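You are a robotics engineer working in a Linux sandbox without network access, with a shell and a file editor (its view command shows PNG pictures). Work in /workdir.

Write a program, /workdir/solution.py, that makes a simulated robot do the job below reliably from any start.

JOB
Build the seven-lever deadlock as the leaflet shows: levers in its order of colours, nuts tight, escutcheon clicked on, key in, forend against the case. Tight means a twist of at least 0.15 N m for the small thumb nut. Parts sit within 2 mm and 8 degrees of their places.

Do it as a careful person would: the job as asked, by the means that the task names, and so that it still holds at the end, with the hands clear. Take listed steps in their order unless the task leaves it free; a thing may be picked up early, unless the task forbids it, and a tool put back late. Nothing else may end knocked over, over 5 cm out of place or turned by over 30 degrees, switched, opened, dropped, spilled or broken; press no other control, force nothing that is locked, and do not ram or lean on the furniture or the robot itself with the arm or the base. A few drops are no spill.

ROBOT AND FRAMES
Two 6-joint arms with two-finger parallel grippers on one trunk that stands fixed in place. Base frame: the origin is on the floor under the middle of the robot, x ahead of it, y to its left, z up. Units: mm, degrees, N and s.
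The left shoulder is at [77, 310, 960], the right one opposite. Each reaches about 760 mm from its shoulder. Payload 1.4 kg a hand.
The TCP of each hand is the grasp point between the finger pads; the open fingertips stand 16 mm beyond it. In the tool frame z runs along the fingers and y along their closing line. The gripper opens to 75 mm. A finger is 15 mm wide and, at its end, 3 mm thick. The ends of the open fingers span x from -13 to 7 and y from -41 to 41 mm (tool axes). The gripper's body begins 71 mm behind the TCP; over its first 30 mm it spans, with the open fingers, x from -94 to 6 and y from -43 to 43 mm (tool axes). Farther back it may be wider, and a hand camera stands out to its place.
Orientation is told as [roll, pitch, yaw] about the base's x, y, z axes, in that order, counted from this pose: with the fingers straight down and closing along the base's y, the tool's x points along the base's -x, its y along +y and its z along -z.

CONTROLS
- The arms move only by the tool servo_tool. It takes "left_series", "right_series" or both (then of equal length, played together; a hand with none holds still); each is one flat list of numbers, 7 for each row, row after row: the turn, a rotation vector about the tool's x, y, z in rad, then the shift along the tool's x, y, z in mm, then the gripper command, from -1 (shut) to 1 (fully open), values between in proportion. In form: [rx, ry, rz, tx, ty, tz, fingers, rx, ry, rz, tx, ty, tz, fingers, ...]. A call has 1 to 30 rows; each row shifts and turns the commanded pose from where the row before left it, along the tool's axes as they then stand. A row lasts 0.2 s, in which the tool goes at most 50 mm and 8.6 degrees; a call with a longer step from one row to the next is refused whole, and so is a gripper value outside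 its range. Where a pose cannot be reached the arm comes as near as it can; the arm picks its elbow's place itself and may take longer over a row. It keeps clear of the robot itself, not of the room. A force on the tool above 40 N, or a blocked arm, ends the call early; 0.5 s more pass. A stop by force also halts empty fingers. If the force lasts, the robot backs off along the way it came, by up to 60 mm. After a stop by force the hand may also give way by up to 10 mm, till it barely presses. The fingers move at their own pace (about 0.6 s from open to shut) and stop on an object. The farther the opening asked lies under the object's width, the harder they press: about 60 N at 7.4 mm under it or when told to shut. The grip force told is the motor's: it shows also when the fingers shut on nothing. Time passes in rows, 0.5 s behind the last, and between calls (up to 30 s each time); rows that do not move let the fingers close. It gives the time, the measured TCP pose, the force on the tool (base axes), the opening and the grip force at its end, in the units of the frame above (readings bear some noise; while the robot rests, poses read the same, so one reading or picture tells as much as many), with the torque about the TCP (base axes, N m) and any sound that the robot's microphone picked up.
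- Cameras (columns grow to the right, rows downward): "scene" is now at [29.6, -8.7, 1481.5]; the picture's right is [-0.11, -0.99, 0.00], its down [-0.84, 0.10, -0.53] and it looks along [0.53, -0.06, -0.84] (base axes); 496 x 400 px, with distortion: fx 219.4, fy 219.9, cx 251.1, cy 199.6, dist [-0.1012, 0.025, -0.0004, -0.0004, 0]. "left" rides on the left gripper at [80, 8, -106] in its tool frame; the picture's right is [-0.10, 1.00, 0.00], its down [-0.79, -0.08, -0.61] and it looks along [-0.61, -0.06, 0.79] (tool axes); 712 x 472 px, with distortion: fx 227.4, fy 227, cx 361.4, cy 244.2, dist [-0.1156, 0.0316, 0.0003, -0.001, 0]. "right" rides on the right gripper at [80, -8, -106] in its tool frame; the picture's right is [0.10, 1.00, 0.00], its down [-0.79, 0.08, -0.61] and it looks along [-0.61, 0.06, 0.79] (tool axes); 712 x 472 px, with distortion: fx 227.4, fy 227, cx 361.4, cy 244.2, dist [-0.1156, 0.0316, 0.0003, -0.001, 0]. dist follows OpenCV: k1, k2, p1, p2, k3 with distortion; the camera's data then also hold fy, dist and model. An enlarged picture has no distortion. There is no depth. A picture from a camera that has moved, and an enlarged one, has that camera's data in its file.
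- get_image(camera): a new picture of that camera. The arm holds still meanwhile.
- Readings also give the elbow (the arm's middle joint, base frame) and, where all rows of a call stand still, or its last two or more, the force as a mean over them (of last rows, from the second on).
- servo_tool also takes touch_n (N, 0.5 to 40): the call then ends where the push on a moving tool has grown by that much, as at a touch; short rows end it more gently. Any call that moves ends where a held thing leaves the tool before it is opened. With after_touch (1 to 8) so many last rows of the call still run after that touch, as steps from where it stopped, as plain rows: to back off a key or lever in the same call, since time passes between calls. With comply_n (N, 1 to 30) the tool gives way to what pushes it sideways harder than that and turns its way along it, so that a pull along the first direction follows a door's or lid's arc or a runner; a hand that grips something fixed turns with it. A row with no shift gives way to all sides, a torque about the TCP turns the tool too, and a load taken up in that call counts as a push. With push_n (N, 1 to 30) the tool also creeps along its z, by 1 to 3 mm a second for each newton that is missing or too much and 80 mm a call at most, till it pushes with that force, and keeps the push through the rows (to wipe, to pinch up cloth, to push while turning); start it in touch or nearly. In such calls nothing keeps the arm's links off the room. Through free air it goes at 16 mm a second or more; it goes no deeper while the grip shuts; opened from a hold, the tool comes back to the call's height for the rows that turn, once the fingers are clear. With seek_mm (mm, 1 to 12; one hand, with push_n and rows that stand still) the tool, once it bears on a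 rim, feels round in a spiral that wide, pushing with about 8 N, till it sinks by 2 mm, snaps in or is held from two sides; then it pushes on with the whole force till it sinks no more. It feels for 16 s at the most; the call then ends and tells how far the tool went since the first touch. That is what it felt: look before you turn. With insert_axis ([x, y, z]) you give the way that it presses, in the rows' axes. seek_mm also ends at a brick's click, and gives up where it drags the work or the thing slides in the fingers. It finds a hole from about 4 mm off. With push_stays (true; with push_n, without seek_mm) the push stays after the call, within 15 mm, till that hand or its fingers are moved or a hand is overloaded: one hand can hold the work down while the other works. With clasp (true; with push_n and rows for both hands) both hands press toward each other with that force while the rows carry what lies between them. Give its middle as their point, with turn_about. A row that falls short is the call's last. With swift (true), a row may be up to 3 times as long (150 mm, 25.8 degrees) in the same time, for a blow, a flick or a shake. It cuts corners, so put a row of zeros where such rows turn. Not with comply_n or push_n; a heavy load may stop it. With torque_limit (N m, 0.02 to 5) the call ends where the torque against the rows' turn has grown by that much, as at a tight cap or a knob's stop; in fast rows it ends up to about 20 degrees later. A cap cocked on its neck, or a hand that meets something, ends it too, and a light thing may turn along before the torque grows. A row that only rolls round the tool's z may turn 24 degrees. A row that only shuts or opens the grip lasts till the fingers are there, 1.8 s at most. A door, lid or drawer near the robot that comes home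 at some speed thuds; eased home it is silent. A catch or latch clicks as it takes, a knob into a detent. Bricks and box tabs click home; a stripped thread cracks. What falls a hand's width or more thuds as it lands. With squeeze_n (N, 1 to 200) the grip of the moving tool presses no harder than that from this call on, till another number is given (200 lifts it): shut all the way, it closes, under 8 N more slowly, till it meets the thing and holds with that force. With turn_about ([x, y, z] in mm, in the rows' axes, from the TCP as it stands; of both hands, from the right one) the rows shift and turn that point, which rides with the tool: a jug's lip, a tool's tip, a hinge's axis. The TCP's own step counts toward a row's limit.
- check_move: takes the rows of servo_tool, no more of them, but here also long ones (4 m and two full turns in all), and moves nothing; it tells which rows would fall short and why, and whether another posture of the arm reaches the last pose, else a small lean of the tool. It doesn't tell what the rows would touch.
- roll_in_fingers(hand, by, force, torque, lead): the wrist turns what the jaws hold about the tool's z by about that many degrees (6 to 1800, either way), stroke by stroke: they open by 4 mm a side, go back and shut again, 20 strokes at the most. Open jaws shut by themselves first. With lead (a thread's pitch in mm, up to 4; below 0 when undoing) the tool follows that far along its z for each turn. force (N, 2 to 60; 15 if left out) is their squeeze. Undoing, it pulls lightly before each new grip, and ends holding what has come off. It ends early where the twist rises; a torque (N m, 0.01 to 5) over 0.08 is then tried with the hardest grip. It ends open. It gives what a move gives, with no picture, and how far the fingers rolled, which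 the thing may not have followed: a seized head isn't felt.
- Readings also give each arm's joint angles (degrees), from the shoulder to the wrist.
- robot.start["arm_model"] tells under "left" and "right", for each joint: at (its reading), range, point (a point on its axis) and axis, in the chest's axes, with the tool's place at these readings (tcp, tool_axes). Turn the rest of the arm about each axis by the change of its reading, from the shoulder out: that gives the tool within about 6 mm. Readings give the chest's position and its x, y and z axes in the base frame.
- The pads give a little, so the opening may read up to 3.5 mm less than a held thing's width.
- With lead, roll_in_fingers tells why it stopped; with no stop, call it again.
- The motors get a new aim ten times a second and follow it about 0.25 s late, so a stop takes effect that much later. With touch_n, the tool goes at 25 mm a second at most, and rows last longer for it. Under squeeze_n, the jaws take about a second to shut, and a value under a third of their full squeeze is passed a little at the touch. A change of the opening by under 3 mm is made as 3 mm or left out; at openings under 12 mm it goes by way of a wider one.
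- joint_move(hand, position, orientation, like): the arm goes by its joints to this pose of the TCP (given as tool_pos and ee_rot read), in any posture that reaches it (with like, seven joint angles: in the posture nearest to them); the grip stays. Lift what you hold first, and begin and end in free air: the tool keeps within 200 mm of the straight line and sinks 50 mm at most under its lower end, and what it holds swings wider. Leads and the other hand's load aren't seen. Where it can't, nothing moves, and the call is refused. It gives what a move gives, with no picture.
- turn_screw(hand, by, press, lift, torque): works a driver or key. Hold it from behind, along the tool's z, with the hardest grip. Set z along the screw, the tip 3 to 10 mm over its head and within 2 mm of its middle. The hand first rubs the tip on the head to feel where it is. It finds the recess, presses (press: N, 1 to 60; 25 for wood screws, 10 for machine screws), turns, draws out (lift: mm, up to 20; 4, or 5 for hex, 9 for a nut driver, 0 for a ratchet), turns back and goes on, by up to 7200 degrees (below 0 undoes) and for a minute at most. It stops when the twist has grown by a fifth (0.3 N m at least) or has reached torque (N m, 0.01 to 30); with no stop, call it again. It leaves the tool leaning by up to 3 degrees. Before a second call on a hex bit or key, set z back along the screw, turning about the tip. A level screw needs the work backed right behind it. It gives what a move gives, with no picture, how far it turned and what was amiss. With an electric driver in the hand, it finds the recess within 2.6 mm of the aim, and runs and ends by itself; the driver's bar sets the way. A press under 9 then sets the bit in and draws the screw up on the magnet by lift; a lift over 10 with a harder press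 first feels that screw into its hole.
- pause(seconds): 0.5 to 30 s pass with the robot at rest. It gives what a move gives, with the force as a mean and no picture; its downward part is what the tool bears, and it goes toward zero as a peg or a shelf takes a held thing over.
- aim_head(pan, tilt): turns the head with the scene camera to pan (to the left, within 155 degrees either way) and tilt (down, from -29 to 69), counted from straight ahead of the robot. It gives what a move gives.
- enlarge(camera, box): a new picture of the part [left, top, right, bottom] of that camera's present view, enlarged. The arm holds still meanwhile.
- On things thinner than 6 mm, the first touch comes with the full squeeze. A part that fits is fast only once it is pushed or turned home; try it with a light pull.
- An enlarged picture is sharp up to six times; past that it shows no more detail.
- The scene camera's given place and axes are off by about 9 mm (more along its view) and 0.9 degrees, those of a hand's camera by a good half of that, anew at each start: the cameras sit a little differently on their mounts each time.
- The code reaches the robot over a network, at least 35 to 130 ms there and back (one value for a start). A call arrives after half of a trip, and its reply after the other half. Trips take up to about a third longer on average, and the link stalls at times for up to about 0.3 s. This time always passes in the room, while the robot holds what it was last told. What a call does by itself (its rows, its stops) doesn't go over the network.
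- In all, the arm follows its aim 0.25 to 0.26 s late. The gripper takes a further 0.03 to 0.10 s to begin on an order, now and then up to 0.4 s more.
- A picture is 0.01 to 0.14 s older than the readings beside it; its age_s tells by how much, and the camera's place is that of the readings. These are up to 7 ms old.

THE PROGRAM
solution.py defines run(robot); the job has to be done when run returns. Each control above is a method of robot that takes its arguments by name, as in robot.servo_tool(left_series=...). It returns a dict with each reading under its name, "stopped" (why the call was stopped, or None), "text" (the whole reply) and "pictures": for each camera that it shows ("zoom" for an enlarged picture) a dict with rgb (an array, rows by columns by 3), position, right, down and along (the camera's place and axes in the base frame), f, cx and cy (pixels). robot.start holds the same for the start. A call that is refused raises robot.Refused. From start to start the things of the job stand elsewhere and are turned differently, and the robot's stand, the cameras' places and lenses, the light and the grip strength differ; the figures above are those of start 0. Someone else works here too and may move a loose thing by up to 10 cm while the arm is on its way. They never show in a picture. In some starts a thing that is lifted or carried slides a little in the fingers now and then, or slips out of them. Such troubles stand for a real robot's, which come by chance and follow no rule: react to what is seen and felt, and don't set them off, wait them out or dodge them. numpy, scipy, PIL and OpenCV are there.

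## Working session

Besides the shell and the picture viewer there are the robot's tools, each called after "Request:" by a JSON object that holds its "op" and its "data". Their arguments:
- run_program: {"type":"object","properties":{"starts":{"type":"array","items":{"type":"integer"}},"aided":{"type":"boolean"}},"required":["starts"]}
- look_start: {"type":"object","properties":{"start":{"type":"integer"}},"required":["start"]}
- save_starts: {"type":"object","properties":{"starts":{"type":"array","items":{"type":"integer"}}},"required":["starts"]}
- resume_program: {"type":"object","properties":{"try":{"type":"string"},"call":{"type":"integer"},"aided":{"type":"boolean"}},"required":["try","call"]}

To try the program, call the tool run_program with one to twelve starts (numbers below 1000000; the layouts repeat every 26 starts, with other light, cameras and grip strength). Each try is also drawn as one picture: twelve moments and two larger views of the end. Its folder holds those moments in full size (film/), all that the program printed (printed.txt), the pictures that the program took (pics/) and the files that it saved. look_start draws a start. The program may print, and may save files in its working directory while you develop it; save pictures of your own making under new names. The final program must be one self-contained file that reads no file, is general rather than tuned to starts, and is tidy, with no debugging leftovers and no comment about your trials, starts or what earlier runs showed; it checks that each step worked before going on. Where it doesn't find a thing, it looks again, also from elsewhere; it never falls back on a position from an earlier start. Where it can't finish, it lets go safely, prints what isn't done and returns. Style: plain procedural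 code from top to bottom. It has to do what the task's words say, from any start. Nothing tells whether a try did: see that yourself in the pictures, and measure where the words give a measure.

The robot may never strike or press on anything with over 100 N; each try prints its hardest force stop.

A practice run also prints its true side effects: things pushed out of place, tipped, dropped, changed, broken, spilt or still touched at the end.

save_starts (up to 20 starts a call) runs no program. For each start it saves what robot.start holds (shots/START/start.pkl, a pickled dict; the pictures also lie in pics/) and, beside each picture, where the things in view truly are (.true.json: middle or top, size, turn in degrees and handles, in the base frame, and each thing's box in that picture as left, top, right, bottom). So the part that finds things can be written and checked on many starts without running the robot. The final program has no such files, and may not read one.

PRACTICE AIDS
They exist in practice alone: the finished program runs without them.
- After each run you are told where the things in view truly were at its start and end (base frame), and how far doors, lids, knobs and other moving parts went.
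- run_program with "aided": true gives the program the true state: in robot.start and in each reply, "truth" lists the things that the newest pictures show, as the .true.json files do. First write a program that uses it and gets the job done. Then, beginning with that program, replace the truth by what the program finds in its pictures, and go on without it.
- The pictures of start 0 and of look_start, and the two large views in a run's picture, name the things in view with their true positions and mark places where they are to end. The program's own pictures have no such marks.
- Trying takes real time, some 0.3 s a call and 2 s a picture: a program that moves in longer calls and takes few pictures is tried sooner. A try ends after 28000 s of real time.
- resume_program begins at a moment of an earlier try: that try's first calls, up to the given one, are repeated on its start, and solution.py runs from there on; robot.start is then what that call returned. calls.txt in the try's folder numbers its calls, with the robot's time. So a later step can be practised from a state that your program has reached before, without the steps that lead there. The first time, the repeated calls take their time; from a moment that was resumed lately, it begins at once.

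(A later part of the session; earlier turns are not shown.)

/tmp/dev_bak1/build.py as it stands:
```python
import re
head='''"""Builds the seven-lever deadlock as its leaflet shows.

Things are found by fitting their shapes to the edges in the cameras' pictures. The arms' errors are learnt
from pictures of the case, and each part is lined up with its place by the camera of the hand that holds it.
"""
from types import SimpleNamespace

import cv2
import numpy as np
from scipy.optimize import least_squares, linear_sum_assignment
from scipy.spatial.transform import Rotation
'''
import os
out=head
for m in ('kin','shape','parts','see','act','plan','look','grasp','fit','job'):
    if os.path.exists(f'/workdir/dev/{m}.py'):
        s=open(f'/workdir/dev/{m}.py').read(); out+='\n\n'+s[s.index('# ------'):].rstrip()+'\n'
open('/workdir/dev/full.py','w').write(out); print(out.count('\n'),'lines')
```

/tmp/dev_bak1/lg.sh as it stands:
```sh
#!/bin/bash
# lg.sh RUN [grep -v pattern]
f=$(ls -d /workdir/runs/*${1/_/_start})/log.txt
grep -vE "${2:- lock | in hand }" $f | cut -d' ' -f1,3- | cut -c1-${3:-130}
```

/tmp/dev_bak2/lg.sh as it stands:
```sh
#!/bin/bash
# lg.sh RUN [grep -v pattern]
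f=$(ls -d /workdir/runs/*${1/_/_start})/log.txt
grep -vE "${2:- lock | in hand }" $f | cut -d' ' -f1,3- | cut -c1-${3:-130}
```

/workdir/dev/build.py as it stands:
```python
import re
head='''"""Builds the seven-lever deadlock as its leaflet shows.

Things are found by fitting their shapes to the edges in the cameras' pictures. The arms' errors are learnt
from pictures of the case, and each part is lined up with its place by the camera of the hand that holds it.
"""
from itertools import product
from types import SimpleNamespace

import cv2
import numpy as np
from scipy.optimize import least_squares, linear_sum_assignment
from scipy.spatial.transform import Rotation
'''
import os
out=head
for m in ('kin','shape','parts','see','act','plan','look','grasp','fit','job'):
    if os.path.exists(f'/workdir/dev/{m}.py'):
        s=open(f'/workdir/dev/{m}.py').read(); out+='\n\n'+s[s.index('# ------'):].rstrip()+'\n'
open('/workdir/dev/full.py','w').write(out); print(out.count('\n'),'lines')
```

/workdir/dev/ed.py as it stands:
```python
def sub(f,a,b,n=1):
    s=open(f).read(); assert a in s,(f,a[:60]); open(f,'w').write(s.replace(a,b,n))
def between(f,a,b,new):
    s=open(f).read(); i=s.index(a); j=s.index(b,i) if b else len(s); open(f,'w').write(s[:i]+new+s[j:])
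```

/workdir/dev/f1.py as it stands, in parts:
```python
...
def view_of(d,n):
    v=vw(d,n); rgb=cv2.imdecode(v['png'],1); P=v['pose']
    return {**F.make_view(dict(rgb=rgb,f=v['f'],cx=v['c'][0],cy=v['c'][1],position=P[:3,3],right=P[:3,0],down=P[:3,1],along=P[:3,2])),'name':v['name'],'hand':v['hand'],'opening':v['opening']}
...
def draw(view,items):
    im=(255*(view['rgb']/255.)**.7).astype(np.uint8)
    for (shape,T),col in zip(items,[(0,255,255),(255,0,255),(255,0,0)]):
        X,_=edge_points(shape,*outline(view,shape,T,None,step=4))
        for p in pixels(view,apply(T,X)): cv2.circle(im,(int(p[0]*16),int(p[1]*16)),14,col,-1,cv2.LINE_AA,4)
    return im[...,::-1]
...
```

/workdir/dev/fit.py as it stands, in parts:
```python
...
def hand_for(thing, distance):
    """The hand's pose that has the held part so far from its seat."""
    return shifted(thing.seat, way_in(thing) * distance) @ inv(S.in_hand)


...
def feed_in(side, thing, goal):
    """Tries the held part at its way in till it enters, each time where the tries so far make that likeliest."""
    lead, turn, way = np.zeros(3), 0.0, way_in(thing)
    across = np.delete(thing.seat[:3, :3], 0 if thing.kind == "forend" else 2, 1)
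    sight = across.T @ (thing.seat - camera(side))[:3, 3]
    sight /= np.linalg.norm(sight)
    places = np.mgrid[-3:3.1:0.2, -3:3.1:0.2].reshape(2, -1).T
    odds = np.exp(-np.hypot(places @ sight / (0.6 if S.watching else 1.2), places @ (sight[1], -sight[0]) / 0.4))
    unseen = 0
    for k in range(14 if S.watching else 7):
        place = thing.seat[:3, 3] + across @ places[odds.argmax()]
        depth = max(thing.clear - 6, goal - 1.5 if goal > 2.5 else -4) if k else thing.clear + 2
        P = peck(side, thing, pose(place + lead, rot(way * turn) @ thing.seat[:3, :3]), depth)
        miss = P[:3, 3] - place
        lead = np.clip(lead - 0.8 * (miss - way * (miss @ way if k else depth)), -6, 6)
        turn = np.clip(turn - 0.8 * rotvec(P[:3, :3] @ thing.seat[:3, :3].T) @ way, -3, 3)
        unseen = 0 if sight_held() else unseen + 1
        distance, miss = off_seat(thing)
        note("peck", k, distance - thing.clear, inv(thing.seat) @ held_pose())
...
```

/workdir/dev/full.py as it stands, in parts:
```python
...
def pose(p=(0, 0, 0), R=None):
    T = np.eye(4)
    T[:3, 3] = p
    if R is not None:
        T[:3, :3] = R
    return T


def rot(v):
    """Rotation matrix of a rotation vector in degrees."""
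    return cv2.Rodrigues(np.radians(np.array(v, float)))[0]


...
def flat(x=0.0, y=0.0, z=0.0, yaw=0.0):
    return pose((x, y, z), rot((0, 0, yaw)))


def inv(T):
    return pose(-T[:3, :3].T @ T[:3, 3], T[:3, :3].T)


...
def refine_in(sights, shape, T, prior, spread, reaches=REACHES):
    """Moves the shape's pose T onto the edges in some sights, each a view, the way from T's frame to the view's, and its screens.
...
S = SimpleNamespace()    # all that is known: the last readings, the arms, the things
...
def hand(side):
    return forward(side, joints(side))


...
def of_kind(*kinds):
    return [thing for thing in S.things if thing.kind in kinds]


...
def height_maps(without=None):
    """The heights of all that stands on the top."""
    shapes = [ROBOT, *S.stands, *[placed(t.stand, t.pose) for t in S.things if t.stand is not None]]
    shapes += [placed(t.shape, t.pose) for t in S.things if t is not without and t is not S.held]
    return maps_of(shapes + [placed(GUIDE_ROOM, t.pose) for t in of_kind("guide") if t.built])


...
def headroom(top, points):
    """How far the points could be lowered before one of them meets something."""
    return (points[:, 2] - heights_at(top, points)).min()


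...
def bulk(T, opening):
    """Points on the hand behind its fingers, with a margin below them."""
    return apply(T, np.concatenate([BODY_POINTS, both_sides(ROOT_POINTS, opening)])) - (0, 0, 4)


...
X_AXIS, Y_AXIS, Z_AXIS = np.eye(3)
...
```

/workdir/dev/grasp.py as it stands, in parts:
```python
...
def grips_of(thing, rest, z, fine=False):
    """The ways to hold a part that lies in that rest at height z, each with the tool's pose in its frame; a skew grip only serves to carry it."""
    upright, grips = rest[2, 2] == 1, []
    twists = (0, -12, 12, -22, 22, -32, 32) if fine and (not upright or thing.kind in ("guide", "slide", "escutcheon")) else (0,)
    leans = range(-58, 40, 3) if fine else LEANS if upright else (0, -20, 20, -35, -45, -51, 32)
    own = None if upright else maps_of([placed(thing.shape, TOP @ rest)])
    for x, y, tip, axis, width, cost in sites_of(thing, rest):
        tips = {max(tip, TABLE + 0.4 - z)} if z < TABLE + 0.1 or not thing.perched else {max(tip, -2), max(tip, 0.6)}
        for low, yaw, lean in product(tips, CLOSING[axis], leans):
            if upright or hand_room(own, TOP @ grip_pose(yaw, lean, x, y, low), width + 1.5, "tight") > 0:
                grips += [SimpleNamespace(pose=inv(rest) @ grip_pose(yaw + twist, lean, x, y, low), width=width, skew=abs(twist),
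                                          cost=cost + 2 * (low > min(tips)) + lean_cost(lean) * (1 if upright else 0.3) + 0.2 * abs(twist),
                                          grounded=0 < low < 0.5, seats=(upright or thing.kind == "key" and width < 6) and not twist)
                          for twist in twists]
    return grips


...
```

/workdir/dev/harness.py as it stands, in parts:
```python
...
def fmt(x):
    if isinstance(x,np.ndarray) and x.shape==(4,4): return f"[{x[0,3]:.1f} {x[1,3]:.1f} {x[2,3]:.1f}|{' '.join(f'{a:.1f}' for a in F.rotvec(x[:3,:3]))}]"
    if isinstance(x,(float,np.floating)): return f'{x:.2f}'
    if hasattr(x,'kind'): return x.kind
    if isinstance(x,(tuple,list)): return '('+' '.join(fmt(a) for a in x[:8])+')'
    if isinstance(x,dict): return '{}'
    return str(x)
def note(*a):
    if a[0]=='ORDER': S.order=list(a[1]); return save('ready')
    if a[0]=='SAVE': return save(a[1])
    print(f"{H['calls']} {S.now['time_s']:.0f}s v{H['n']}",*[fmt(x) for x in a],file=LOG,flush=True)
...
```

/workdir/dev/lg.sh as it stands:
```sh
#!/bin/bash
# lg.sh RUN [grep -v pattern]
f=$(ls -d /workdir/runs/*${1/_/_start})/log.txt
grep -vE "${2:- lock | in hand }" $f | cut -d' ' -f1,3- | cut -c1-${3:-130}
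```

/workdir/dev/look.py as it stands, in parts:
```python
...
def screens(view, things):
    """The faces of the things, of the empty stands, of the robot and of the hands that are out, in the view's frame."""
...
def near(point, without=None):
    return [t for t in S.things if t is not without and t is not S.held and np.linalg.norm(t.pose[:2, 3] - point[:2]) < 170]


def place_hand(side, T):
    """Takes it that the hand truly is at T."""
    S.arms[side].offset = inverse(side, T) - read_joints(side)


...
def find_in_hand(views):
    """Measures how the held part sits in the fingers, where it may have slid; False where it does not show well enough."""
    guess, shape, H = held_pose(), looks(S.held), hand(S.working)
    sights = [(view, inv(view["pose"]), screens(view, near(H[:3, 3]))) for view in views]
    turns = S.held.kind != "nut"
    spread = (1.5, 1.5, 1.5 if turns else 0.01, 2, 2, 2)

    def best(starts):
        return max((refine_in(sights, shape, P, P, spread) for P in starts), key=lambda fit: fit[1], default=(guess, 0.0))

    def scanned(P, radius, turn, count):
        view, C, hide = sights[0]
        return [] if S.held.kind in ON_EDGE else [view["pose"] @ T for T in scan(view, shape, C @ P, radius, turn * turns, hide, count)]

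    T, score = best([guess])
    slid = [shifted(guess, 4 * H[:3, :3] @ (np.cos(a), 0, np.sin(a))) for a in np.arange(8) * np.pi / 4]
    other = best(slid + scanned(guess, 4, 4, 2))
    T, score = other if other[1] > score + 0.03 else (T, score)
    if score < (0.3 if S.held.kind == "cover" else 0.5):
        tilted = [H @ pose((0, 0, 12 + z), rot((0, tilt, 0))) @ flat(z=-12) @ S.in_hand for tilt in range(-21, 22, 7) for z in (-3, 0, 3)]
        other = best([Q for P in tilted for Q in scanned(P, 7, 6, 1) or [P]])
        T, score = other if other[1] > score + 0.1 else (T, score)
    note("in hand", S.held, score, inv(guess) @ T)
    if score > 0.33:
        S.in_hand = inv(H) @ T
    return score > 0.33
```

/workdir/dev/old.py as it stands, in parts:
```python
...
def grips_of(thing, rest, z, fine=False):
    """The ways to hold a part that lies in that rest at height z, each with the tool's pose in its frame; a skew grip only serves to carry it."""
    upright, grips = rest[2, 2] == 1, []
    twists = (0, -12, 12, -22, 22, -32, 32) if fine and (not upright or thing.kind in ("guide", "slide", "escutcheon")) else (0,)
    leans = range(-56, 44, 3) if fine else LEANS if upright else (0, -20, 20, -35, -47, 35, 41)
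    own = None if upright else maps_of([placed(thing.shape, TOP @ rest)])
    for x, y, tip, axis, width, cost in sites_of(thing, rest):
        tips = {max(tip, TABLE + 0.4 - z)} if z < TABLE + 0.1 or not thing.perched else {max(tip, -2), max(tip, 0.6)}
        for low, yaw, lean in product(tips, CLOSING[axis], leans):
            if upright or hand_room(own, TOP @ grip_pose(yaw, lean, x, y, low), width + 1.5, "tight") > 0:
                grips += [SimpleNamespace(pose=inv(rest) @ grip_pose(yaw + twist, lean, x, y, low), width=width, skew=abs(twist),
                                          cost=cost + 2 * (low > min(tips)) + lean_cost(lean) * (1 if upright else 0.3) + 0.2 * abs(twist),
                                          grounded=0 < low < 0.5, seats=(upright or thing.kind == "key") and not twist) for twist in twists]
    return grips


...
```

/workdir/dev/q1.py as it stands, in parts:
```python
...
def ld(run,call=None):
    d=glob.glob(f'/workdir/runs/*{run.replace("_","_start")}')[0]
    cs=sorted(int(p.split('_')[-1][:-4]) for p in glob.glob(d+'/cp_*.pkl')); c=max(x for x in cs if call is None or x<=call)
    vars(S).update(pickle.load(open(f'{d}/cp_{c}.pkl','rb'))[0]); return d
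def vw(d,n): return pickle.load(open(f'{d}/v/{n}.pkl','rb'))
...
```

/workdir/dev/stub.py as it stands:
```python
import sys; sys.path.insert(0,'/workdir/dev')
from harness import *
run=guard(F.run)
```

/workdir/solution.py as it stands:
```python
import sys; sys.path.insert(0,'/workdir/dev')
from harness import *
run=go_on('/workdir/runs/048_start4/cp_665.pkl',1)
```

```bash
cd /workdir/dev; cat f1.py; cat see.py | sed -n 60,201p
```

```text
import sys,time,cv2
from q1 import *
from full import *
def view_of(d,n):
    v=vw(d,n); rgb=cv2.imdecode(v['png'],1); P=v['pose']
    return {**F.make_view(dict(rgb=rgb,f=v['f'],cx=v['c'][0],cy=v['c'][1],position=P[:3,3],right=P[:3,0],down=P[:3,1],along=P[:3,2])),'name':v['name'],'hand':v['hand'],'opening':v['opening']}
CASES=[('35_4',66,20,4,(351,-172,760)),('35_4',88,23,5,(230,-80,750)),('35_4',121,29,15,(309,167,750)),('35_4',157,36,14,(414,-129,746)),('35_4',167,38,2,(296,-9,752)),
('35_15',62,19,'cover',(366,-115,751)),('35_15',118,31,'nut',(476,163,745)),('35_15',152,37,'escutcheon',None),('35_15',163,39,'key',(314,12,743)),('35_15',179,41,'forend',(425,-234,742)),
('34_14',161,52,None,(441,140,753)),('34_6',350,89,None,None),('34_19',588,144,None,(552,-205,746)),('34_6',207,58,None,(454,105,758)),('34_6',265,70,None,(562,254,759))]
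def load(c):
    run,call,n,k,tr=c; d=ld(run,call); S.watching=None; S.held=None; view=view_of(d,n)
    t=S.things[k] if isinstance(k,int) else of_kind(k)[0] if k else [t for t in S.order if not t.built][0]
    if t.stand is not None: S.stands.append(placed(t.stand,t.pose)); t.stand=None
    S.working=view['name']; F.place_hand(view['name'],view['hand']); S.now[view['name']+'_opening']=view['opening']
    tr=np.array(tr,float) if tr else t.pose[:3,3] if k else of_kind('case')[0].pose[:3,3]+(20,-34,50)
    return view,t,tr
def draw(view,items):
    im=(255*(view['rgb']/255.)**.7).astype(np.uint8)
    for (shape,T),col in zip(items,[(0,255,255),(255,0,255),(255,0,0)]):
        X,_=edge_points(shape,*outline(view,shape,T,None,step=4))
        for p in pixels(view,apply(T,X)): cv2.circle(im,(int(p[0]*16),int(p[1]*16)),14,col,-1,cv2.LINE_AA,4)
    return im[...,::-1]
if __name__=='__main__':
    ims=[]
    for c in CASES:
        view,t,tr=load(c); t0=time.time(); C=inv(view['pose']); hide=screens(view,[]); top=height_maps(t)['tight']; out=[]
        centre=tr+(20,-15,0)
        for i,Q in enumerate(RESTS[t.kind]):
            shape=placed(looks(t),Q)
            for h in (0,16,32,48):
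                for g in scan(view,shape,C@flat(*centre[:2],TABLE+h),70,180,hide,4):
                    T,s=refine(view,shape,g,g,(10,10,5,5,5,8),hide)
                    n=len(outline(view,shape,T,hide)[0]); W=view['pose']@T@Q
                    out.append((s,n,i,h,np.linalg.norm(corners(t.shape,W).mean(0)-tr),tilt_of(view['pose']@T),headroom(top,apply(W,surface(t.shape['quads'],4))),T@Q))
        out.sort(key=lambda o:-o[0]); print(c[:3],t.kind,f'{time.time()-t0:.1f}s')
        good=[o for o in out if o[4]<12][:3]; bad=[o for o in out if o[4]>=12][:3]
        for nm,l in(('  ok ',good),('  bad',bad)): print(nm,' | '.join('s%.2f n%d r%d h%d d%.0f t%.0f hr%.0f'%o[:7] for o in l))
        ims.append(cv2.resize(draw(view,[(t.shape,l[0][-1]) for l in (good,bad) if l]),(498,330),interpolation=cv2.INTER_AREA))
    cv2.imwrite('/workdir/pics/m.png',np.vstack([np.hstack(ims[i:i+3]) for i in range(0,15,3)]))
    total = np.cumsum(length)
    at = np.arange(step / 2, total[-1], step)
    edge = np.searchsorted(total, at)
    part = 1 - (total[edge] - at) / length[edge]
    P = ends[edge, 0] + part[:, None] * (ends[edge, 1] - ends[edge, 0])
    uv = pixels(view, P)
    keep = ((uv > margin) & (uv < view["size"] - 1 - margin)).all(1)
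    edge, part, P = edge[keep], part[keep], P[keep]
    if len(P):
        quads = apply(T, shape["quads"])
        keep = ~hidden(P, quads if screens is None else np.concatenate([quads, screens]))
        edge, part = edge[keep], part[keep]
    return edge, part


def edge_points(shape, edge, part):
    a, b = shape["ends"][edge, 0], shape["ends"][edge, 1]
    return a + part[:, None] * (b - a), (b - a) / np.linalg.norm(b - a, axis=1, keepdims=True)


def project_edges(view, T, X, along):
    """Camera points, pixels and picture normals of edge points."""
    P = apply(T, X)
    uv = pixels(view, P)
    t = pixels(view, P + 0.05 * along @ T[:3, :3].T) - uv
    t /= np.maximum(np.linalg.norm(t, axis=1, keepdims=True), 1e-9)
    return P, uv, np.stack([-t[:, 1], t[:, 0]], 1)


def across(tensor, nx, ny):
    """Strength of the picture's edges that run square to the normal."""
    return np.sqrt(np.maximum((tensor[..., 0] - tensor[..., 2]) * (nx * nx - ny * ny) + 4 * tensor[..., 1] * nx * ny, 0))


def nearest_edges(view, uv, n, reach):
    """For each point, the offset along its normal to the likeliest edge, and that edge's weight."""
    s = np.arange(-np.ceil(2.5 * reach) - 1, np.ceil(2.5 * reach) + 1.5)
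    at = (uv[:, None] + s[None, :, None] * n[:, None]).astype(np.float32)
    e = across(cv2.remap(view["coarse" if reach > 3 else "fine"], at[..., 0], at[..., 1], cv2.INTER_LINEAR), n[:, :1], n[:, 1:])
    left, mid, right = e[:, :-2], e[:, 1:-1], e[:, 2:]
    off = s[1:-1] + np.clip(0.5 * (left - right) / np.minimum(left - 2 * mid + right, -1e-6), -0.5, 0.5)
    weight = mid ** 2 / (mid ** 2 + 2.0) * ((mid > left) & (mid >= right) & (mid > 0.5)) * np.exp(-0.5 * (off / reach) ** 2)
    best = weight.argmax(1)[:, None]
    return np.take_along_axis(off, best, 1)[:, 0], np.take_along_axis(weight, best, 1)[:, 0]


def edge_rows(view, T, X, along, centre, reach):
    """For each edge point: how its offset changes with a turn (degrees, about centre) and a shift of the shape, the offset and its weight."""
    P, uv, n = project_edges(view, T, X, along)
    g = np.c_[n, -np.einsum("ij,ij->i", n, P[:, :2] / P[:, 2:])] * view["f"] / P[:, 2:] @ T[:3, :3]
    return np.c_[np.radians(np.cross(X - centre, g)), g], *nearest_edges(view, uv, n, reach)


def refine_in(sights, shape, T, prior, spread, reaches=REACHES):
    """Moves the shape's pose T onto the edges in some sights, each a view, the way from T's frame to the view's, and its screens.

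    spread: how far it may be from prior, as turns about and shifts along the shape's axes.
    Gives the pose and the share of its outline that was found.
    """
    centre = (shape["ends"].min((0, 1)) + shape["ends"].max((0, 1))) / 2
    stiff = 1 / np.asarray(spread, float) ** 2
    score = 0.0
    for k, reach in enumerate(reaches):
        if k % 2 == 0:
            edges = [(view, C, *edge_points(shape, *outline(view, shape, C @ T, screens))) for view, C, screens in sights]
        if sum(len(X) for _, _, X, _ in edges) < 20:
            return T, 0.0
        for _ in range(3):
            rows = [edge_rows(view, C @ T, X, along, centre, reach) for view, C, X, along in edges if len(X)]
            J, off, w = (np.concatenate(part) for part in zip(*rows))
            score = w.mean()
            w = w / (12 * reach ** 2)
            D = inv(T) @ prior
            pull = np.r_[rotvec(D[:3, :3]), apply(D, centre) - centre]
            d = np.linalg.solve(J.T @ (J * w[:, None]) + np.diag(stiff), J.T @ (w * off) + stiff * pull)
            R = rot(d[:3])
            T = T @ pose(centre - R @ centre + d[3:], R)
    return T, score


def refine(view, shape, T, prior, spread, screens=None, reaches=REACHES):
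    """The same for one view, with T in its frame."""
    return refine_in([(view, np.eye(4), screens)], shape, T, prior, spread, reaches)


def plane_edges(view, F, half, cell):
    """For 12 directions, how well an edge shows at each cell of the picture laid onto the xy plane of F."""
    K = np.array([[view["f"], 0, view["c"][0]], [0, view["f"], view["c"][1]], [0, 0, 1]])
    H = K @ F[:3, [0, 1, 3]] @ np.array([[cell / 2, 0, -half[0] * cell], [0, cell / 2, -half[1] * cell], [0, 0, 1]])
    size, flags = (4 * int(half[0]) + 2, 4 * int(half[1]) + 2), cv2.WARP_INVERSE_MAP | cv2.INTER_LINEAR
    tensor = gradients(cv2.warpPerspective(view["tone"], H, size, flags=flags, borderMode=cv2.BORDER_REFLECT), 1.0)
    tensor *= cv2.warpPerspective(np.ones(view["tone"].shape[:2], np.float32), H, size, flags=flags)[..., None]
    maps = []
    for a in np.arange(12) * np.pi / 12:
        e = across(tensor, np.float32(np.cos(a)), np.float32(np.sin(a))) ** 2
        e = cv2.dilate(e / (e + 3), np.ones((3, 3), np.uint8))[::2, ::2]
        maps.append(e - 0.6 * cv2.blur(e, (9, 9)))
    return maps


def scan(view, shape, guess, radius, turn, screens=None, count=3):
    """The likeliest poses of a shape that is slid in its xy plane by up to radius and turned in it by up to turn."""
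    X, _ = edge_points(shape, *outline(view, shape, guess, screens, margin=-1e4))
    if len(X) < 12:
        return []
    F = guess @ flat(z=np.median(X[:, 2]))
    eye = inv(F)[:3, 3]
    cell = 2.8 * F[2, 3] / view["f"]
    step = np.degrees(2.5 * cell / np.linalg.norm(X[:, :2], axis=1).max())
    n = int(np.ceil(turn / step - 0.5))
    yaws = np.arange(-n, n + 1) * turn / (n + 0.5)
    patterns = []
    for yaw in yaws:
        T = guess @ flat(yaw=yaw)
        X, along = edge_points(shape, *outline(view, shape, T, screens, step=6.0, margin=-1e4))
        a, b = (apply(inv(F) @ T, p) - eye for p in (X, X + 0.05 * along))
        a, b = (eye[:2] - p[:, :2] * eye[2] / p[:, 2:] for p in (a, b))
        way = np.round(np.arctan2(b[:, 0] - a[:, 0], a[:, 1] - b[:, 1]) / np.pi * 12).astype(int) % 12
        patterns.append(np.c_[way, np.clip(np.round(a / cell), -400, 400).astype(int)])
    r = np.ceil(np.ones(2) * radius / cell).astype(int)
    pad = np.abs(np.concatenate(patterns)[:, 1:]).max(0)
    maps = plane_edges(view, F, r + pad, cell)
    found = []
    for yaw, pattern in zip(yaws, patterns):
        total = np.zeros(2 * r[::-1] + 1, np.float32)
        for k, u, v in pattern + (0, *pad):
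            total += maps[k][v:v + 2 * r[1] + 1, u:u + 2 * r[0] + 1]
        for _ in range(count):
            _, top, _, (u, v) = cv2.minMaxLoc(total)
            found.append((top / max(len(pattern), 1), u, v, yaw))
            total[max(v - 3, 0):v + 4, max(u - 3, 0):u + 4] = -1e9
    best = []
    for _, u, v, yaw in sorted(found, reverse=True):
        if len(best) < count and all(max(abs(u - a), abs(v - b)) > 3 or abs(wrap(yaw - c)) > 2.5 * step for a, b, c in best):
            best.append((u, v, yaw))
    return [guess @ flat((u - r[0]) * cell, (v - r[1]) * cell, 0, yaw) for u, v, yaw in best]


def search(view, shape, guess, radius, turn, spread, screens=None, count=3):
    """The best fit of the shape near the guess, and its score."""
    fits = [refine(view, shape, T, T, spread, screens) for T in scan(view, shape, guess, radius, turn, screens, count)]
    return max(fits, key=lambda fit: fit[1], default=(guess, 0.0))
```

```bash
cd /workdir/dev; cat > e.py <<'E'
from ed import *
between('look.py','    if score < (0.3 if S.held.kind == "cover" else 0.5):','    note("in hand"','''    for axis in (Y_AXIS, S.in_hand[:3, 0], Y_AXIS)[:3 if S.held.kind == "key" and S.width > 5 else 1]:
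        if score < (0.3 if S.held.kind == "cover" else 0.5):
            tilted = [H @ pose((0, 0, 12 + z), rot(tilt * axis)) @ flat(z=-12) @ inv(H) @ T for tilt in range(-21, 22, 7) for z in (-3, 0, 3)]
            other = best([Q for P in tilted for Q in scanned(P, 7, 6, 1) or [P]])
            T, score = other if other[1] > score + 0.1 else (T, score)
''')
E
cat ed.py
cat > k2.py <<'E'
from f1 import *
from harness import fmt
F.note=lambda *a: print('   ',*[fmt(x) for x in a])
ld('48_4',665); t=of_kind('key')[0]; d='/workdir/runs/049_start4'; ims=[]
for n in (159,163,169,190,196,200):
    vs=[view_of(d,k) for k in (n,n+1)]; S.working,S.watching,S.held,S.width='left','right',t,24.4
    for v in vs: F.place_hand(v['name'],v['pose']@inv(S.arms[v['name']].mount)); S.now[v['name']+'_opening']=v['opening']
    raw=vw(d,n); P=vs[0]['pose']@[T for k,T,s in raw['fits'] if k==len(t.shape['ends'])][0]
    H=hand('left'); S.in_hand=inv(H)@P
    sights=[(v,inv(v['pose']),screens(v,near(H[:3,3]))) for v in vs]
    t0=time.time(); res=[]
    for a,b in product(range(-12,13,6),repeat=2):
        Q=P@pose((0,0,59),rot((a,b,0)))@flat(z=-59); T,s=refine_in(sights,t.shape,Q,Q,(3,3,3,2,2,2)); res.append((s,a,b,T))
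    res.sort(key=lambda r:-r[0]); print(n,round(time.time()-t0,1),[(round(s,2),a,b,fmt(inv(P)@T)) for s,a,b,T in res[:3]])
    for v in vs: ims.append(cv2.resize(draw(v,[(t.shape,inv(v['pose'])@res[0][3])]),(427,283),interpolation=cv2.INTER_AREA))
cv2.imwrite('/workdir/pics/m.png',np.vstack([np.hstack(ims[i:i+4]) for i in range(0,12,4)]))
E
cd /tmp/w; python3 /workdir/dev/k2.py
```

```text
def sub(f,a,b,n=1):
    s=open(f).read(); assert a in s,(f,a[:60]); open(f,'w').write(s.replace(a,b,n))
def between(f,a,b,new):
    s=open(f).read(); i=s.index(a); j=s.index(b,i) if b else len(s); open(f,'w').write(s[:i]+new+s[j:])
159 0.7 [(np.float64(0.61), -6, -6, '[7.8 -6.6 0.8|-6.4 -7.4 0.2]'), (np.float64(0.6), -6, -12, '[8.4 -6.8 0.8|-6.6 -8.2 0.2]'), (np.float64(0.48), -6, 0, '[0.9 -6.2 0.3|-5.9 -0.4 0.7]')]
163 0.7 [(np.float64(0.59), -6, -12, '[10.2 -8.3 1.6|-7.9 -9.5 -0.7]'), (np.float64(0.59), -6, -6, '[8.9 -7.8 1.4|-7.1 -7.2 1.0]'), (np.float64(0.58), -12, -12, '[10.7 -8.7 1.7|-8.4 -10.1 -0.3]')]
169 0.8 [(np.float64(0.63), -6, -6, '[7.4 -7.7 1.3|-7.1 -6.2 0.5]'), (np.float64(0.63), -12, -6, '[7.5 -7.9 1.4|-7.4 -6.3 0.8]'), (np.float64(0.54), -12, -12, '[8.6 -8.3 1.2|-7.9 -8.0 -1.2]')]
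190 0.8 [(np.float64(0.59), -6, -12, '[10.2 -8.5 1.7|-8.0 -9.1 0.4]'), (np.float64(0.59), -12, -6, '[9.8 -8.5 1.7|-8.0 -8.6 0.6]'), (np.float64(0.59), -6, -6, '[9.8 -8.3 1.7|-7.8 -8.6 0.5]')]
196 0.7 [(np.float64(0.62), -12, -6, '[9.0 -8.9 1.4|-8.7 -9.0 0.9]'), (np.float64(0.62), -6, -6, '[8.9 -8.7 1.4|-8.4 -8.8 0.8]'), (np.float64(0.61), -12, -12, '[9.4 -9.0 1.4|-8.9 -9.6 0.6]')]
200 0.8 [(np.float64(0.62), -12, 6, '[-5.5 -10.1 1.2|-9.5 6.1 1.1]'), (np.float64(0.62), -6, 6, '[-5.6 -9.9 1.3|-9.3 6.3 1.4]'), (np.float64(0.55), -12, 0, '[-1.7 -10.5 0.9|-10.1 1.6 0.7]')]
```

View /workdir/pics/m.png

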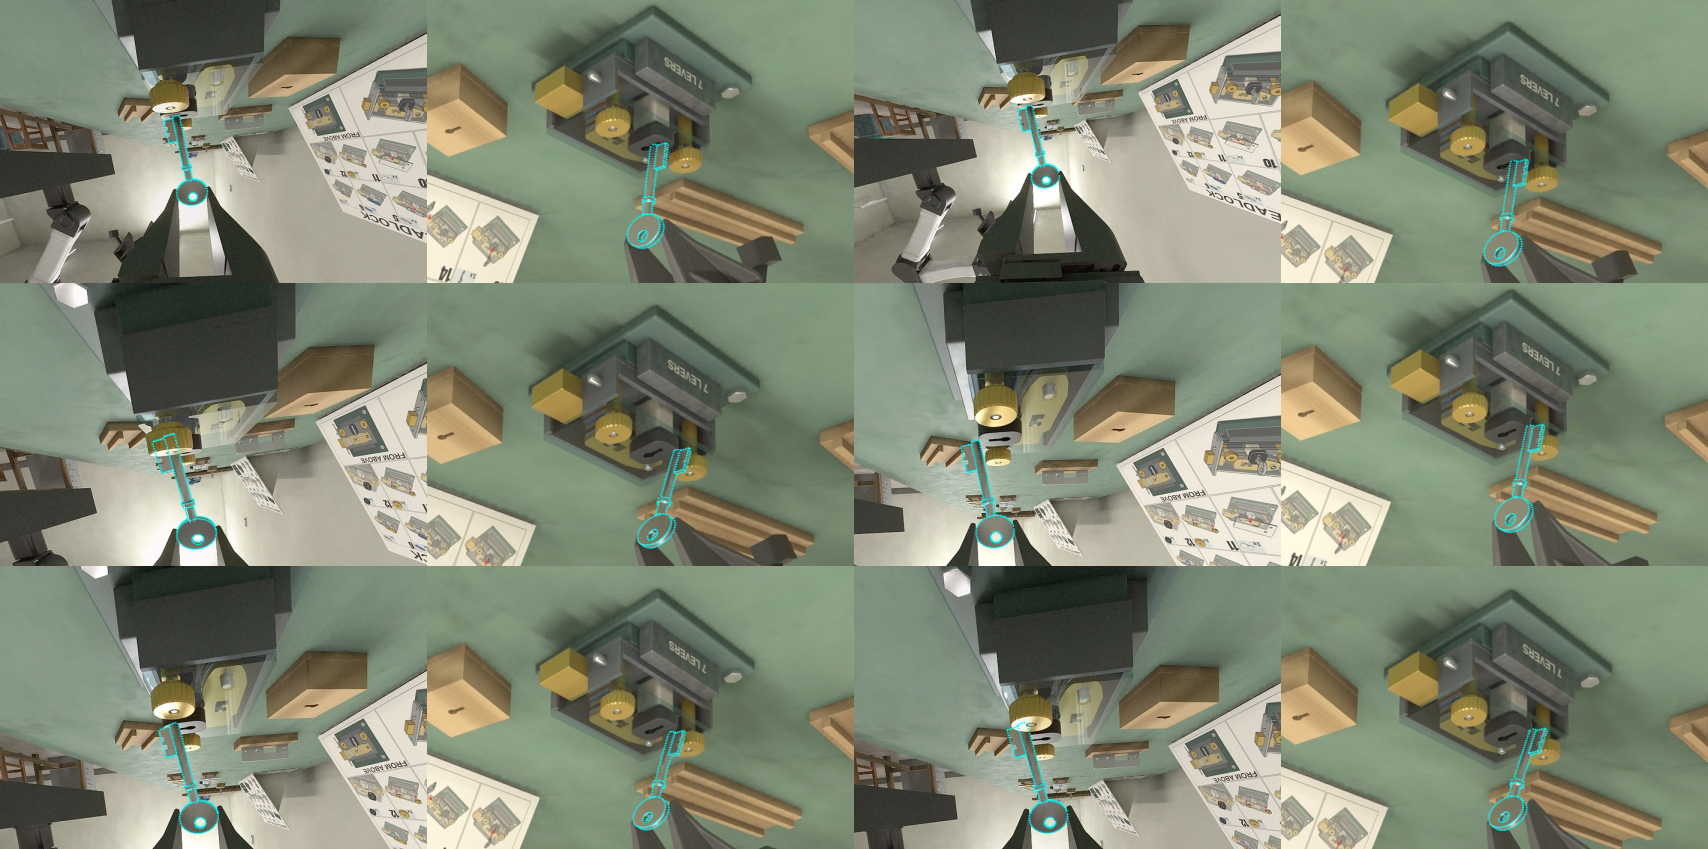

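```bash
cd /workdir/dev; cat > e.py <<'E'
from ed import *
sub('grasp.py','seats=(upright or thing.kind == "key" and width < 6) and not twist)\n                          for twist in twists]','seats=(upright or thing.kind == "key") and not twist) for twist in twists]')
sub('look.py','''        tilted = [H @ pose((0, 0, 12 + z), rot((0, tilt, 0))) @ flat(z=-12) @ S.in_hand for tilt in range(-21, 22, 7) for z in (-3, 0, 3)]
''','''        rolls = range(-12, 13, 6) if S.held.kind == "key" and S.width > 20 else (0,)
        swings = [rot((0, tilt, 0) + roll * S.in_hand[:3, 0]) for tilt in range(-21, 22, 7) for roll in rolls]
        tilted = [H @ pose((0, 0, 12 + z), swing) @ flat(z=-12) @ S.in_hand for swing in swings for z in (-3, 0, 3)]
''')
E
python3 e.py; python3 build.py
```

```text
2341 lines
```

Request:
{"op": "resume_program", "data": {"try": "048_start4", "call": 665, "aided": true}}

```text
start 4: the program ran to its end; ended at 2105 s after 119 calls; force stops 0; side effects: none; picture: runs/051_start4/film.png
truly, at the start (base frame, mm): deadlock slide middle [294.0, 26.0, 751.0], turned 102.0 degrees; key guide middle [452.0, -313.0, 751.0], turned 174.0 degrees; deadlock lever middle [365.0, 241.0, 759.0], turned 179.0 degrees; deadlock lever middle [513.0, 305.0, 759.0], turned -177.0 degrees; deadlock lever middle [371.0, 357.0, 759.0], turned 178.0 degrees; deadlock lever middle [526.0, 190.0, 759.0], turned -172.0 degrees; deadlock lever middle [362.0, 183.0, 759.0], turned 174.0 degrees; deadlock lever middle [368.0, 299.0, 759.0], turned 178.0 degrees; deadlock lever middle [520.0, 247.0, 759.0], turned -172.0 degrees; deadlock cover middle [344.0, -174.0, 760.0], turned -121.0 degrees; deadlock key middle [538.0, -81.0, 781.0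], turned -104.0 degrees; deadlock forend middle [547.0, -292.0, 763.0], turned -98.0 degrees; small thumb nut middle [262.0, -148.0, 745.0], turned -124.0 degrees; small thumb nut middle [476.0, -383.0, 745.0], turned -64.0 degrees; keyhole escutcheon middle [373.0, -308.0, 746.0], turned -67.0 degrees; cover rest middle [344.0, -174.0, 749.0], turned -121.0 degrees
truly, at the end (base frame, mm): deadlock slide middle [445.0, -19.0, 776.0], turned -90.0 degrees; key guide middle [420.0, -1.0, 776.0], turned -90.0 degrees; deadlock lever middle [445.0, 4.0, 786.0], turned -90.0 degrees; deadlock cover middle [435.0, -5.0, 790.0], turned -90.0 degrees; deadlock key middle [424.0, -1.0, 800.0], turned -90.0 degrees; deadlock forend middle [547.0, -292.0, 763.0], turned -98.0 degrees; small thumb nut middle [419.0, -41.0, 798.0], turned 123.0 degrees; small thumb nut middle [418.0, 34.0, 798.0], turned 159.0 degrees; keyhole escutcheon middle [420.0, -1.0, 794.0], turned -89.0 degrees; latch plate middle [335.0, -661.0, 760.0], turned 3.0 degrees; long lever rest middle [367.0, 270.0, 749.0], turned -93.0 degrees; latch plate middle [335.0, -723.0, 760.0], turned -2.0 degrees; cover rest middle [344.0, -174.0, 749.0], turned -121.0 degrees; bore plate middle [455.0, -717.0, 760.0], turned 3.0 degrees; latch plate middle [335.0, -785.0, 760.0], turned 1.0 degrees; long plate rest middle [335.0, -785.0, 749.0], turned -90.0 degrees
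```

```bash
cd /workdir/dev; ./lg.sh 51_4 ' lock ' 130 | tail -60
```

```text
665 v152 plan key left [-13.2 -1.3 25.9|-19.3 67.1 -13.0] 7.76 inf 23.50 [480.2 167.4 744.0|110.4 29.6 -110.4]
668 v153 locate key (0.58) [1.8 -3.0 -1.5|0.2 -0.0 -0.2]
676 v153 at grip [-1.3 -0.5 1.0|0.1 -0.1 -0.2]
677 v153 gripped 4.40 5.50
685 v153 set down key [-0.2 1.1 1.0|-0.2 -0.0 -0.0]
686 v153 let go 0.00 0.40 12
689 v153 plan key left [-12.3 0.0 64.6|0.0 122.0 0.0] 5.51 11.67 43.60 None
691 v154 locate key (0.25) [-1.1 7.7 -1.7|0.0 -0.0 11.3]
692 v155 locate key (0.52) [-0.1 3.1 -7.9|-0.0 0.0 22.0]
692 v155 plan key left [-13.2 -0.0 32.0|-147.4 0.0 -103.2] 0.24 inf 23.50 [432.6 89.8 744.0|-46.7 80.9 46.7]
695 v156 locate key (0.54) [-1.9 -1.0 -2.7|0.3 -0.2 0.3]
701 v156 at grip [-0.5 -0.8 0.6|0.1 -0.0 0.1]
702 v156 gripped 4.40 5.50
710 v156 set down key [-0.8 0.1 0.8|0.1 0.1 0.0]
711 v156 let go 0.00 -0.01 12
713 v156 plan key left [-12.6 0.0 62.8|0.0 110.0 0.0] 2.24 38.92 43.60 None
716 v157 locate key (0.42) [1.1 0.7 -1.9|0.0 0.1 -0.5]
717 v158 locate key (0.56) [2.2 0.6 -7.4|0.0 -0.0 -0.4]
723 v158 at grip [0.8 -0.5 0.7|0.1 0.7 -0.1]
724 v158 gripped 24.50 25.60
727 v158 watch right 34 (0.17 [280.0 -278.0 1000.0|-38.5 135.5 14.0])
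730 v160 in hand key 0.55 [0.2 -4.8 -2.8|-5.2 1.5 -0.1]
733 v162 in hand key 0.52 [-0.1 -0.2 0.1|-0.1 0.5 0.4]
733 v162 peck 0 -0.30 [1.2 -0.6 34.7|0.8 0.5 -0.4]
736 v164 in hand key 0.61 [-7.5 -0.1 0.6|-0.1 7.6 1.2]
736 v164 peck 1 0.04 [-3.9 0.4 35.0|1.1 6.7 0.5]
739 v166 in hand key 0.53 [-2.4 -1.0 -0.1|-1.2 1.9 0.5]
739 v166 peck 2 -0.08 [-2.2 -0.4 34.9|0.6 1.0 0.0]
742 v168 in hand key 0.53 [-3.1 -0.4 0.2|-0.7 2.4 0.3]
742 v168 peck 3 -0.11 [-3.6 -2.1 34.9|0.9 2.0 -0.2]
745 v170 in hand key 0.59 [-5.2 0.5 0.5|1.2 6.6 1.3]
745 v170 peck 4 0.18 [-5.3 2.7 35.2|2.8 6.4 1.8]
748 v172 in hand key 0.52 [-1.9 -0.5 0.0|-0.6 1.3 -0.1]
748 v172 peck 5 0.07 [-3.1 1.2 35.1|1.8 1.2 0.2]
751 v174 in hand key 0.52 [-0.8 -0.2 -0.1|-0.4 0.7 -0.0]
751 v174 peck 6 0.02 [-2.4 0.9 35.0|2.1 0.6 0.3]
754 v176 in hand key 0.52 [-1.8 -0.5 -0.2|-0.6 1.3 -0.1]
754 v176 peck 7 -0.37 [-1.0 -0.3 34.6|1.7 1.3 -0.0]
757 v178 in hand key 0.49 [-1.7 -1.2 -0.0|-1.0 1.4 -0.1]
757 v178 peck 8 -0.81 [-1.4 0.0 34.2|-1.7 2.6 0.6]
760 v180 in hand key 0.52 [-1.5 -7.2 2.1|-7.3 1.5 -0.0]
760 v180 peck 9 -0.29 [-1.4 -0.0 34.7|-11.2 3.6 1.8]
763 v182 in hand key 0.53 [0.3 -8.0 3.4|-6.5 0.7 0.3]
763 v182 peck 10 -6.68 [0.6 -1.5 28.3|-16.5 4.4 1.8]
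764 v182 sink 0 28.32 25.45 5.01 (-9.90 3.10 34.90)
765 v182 sink 1 25.45 24.04 6.03 (-9.80 3.80 33.20)
766 v182 sink 2 24.04 23.18 6.78 (-10.70 4.00 35.00)
769 v184 in hand key 0.54 [3.3 5.9 0.8|6.7 -1.1 -0.1]
772 v186 in hand key 0.54 [0.8 0.5 0.2|0.5 -1.0 0.0]
772 v186 peck 0 -7.84 [-1.1 -0.1 27.2|-10.1 2.7 0.3]
775 v188 in hand key 0.52 [3.4 0.4 0.7|1.4 -1.9 -0.2]
775 v188 peck 1 -8.62 [-0.6 -0.2 26.4|-6.7 1.1 1.1]
775 v188 before release 44.43 (26.38 0.84)
776 v188 let go -30.75 -1.12 12
781 v189 seated key 0.78 0.78 [0.1 0.2 -0.0|-0.5 -0.2 -0.2]
781 v189 CHECKPOINT key real 309
```

```bash
cd /workdir/dev; cat > e.py <<'E'
from ed import *
sub('fit.py','''    unseen = 0
    for k in range(14 if S.watching else 7):
''','''    unseen, top = 0, height_maps()["tight"]
    for k in range(14 if S.watching else 7):
        if headroom(top, bulk(hand_for(thing, thing.clear - 6), S.width)) < -4:
            return False
''')
E
python3 e.py; python3 build.py; cp stub.py ../solution.py
```

```text
2343 lines
```

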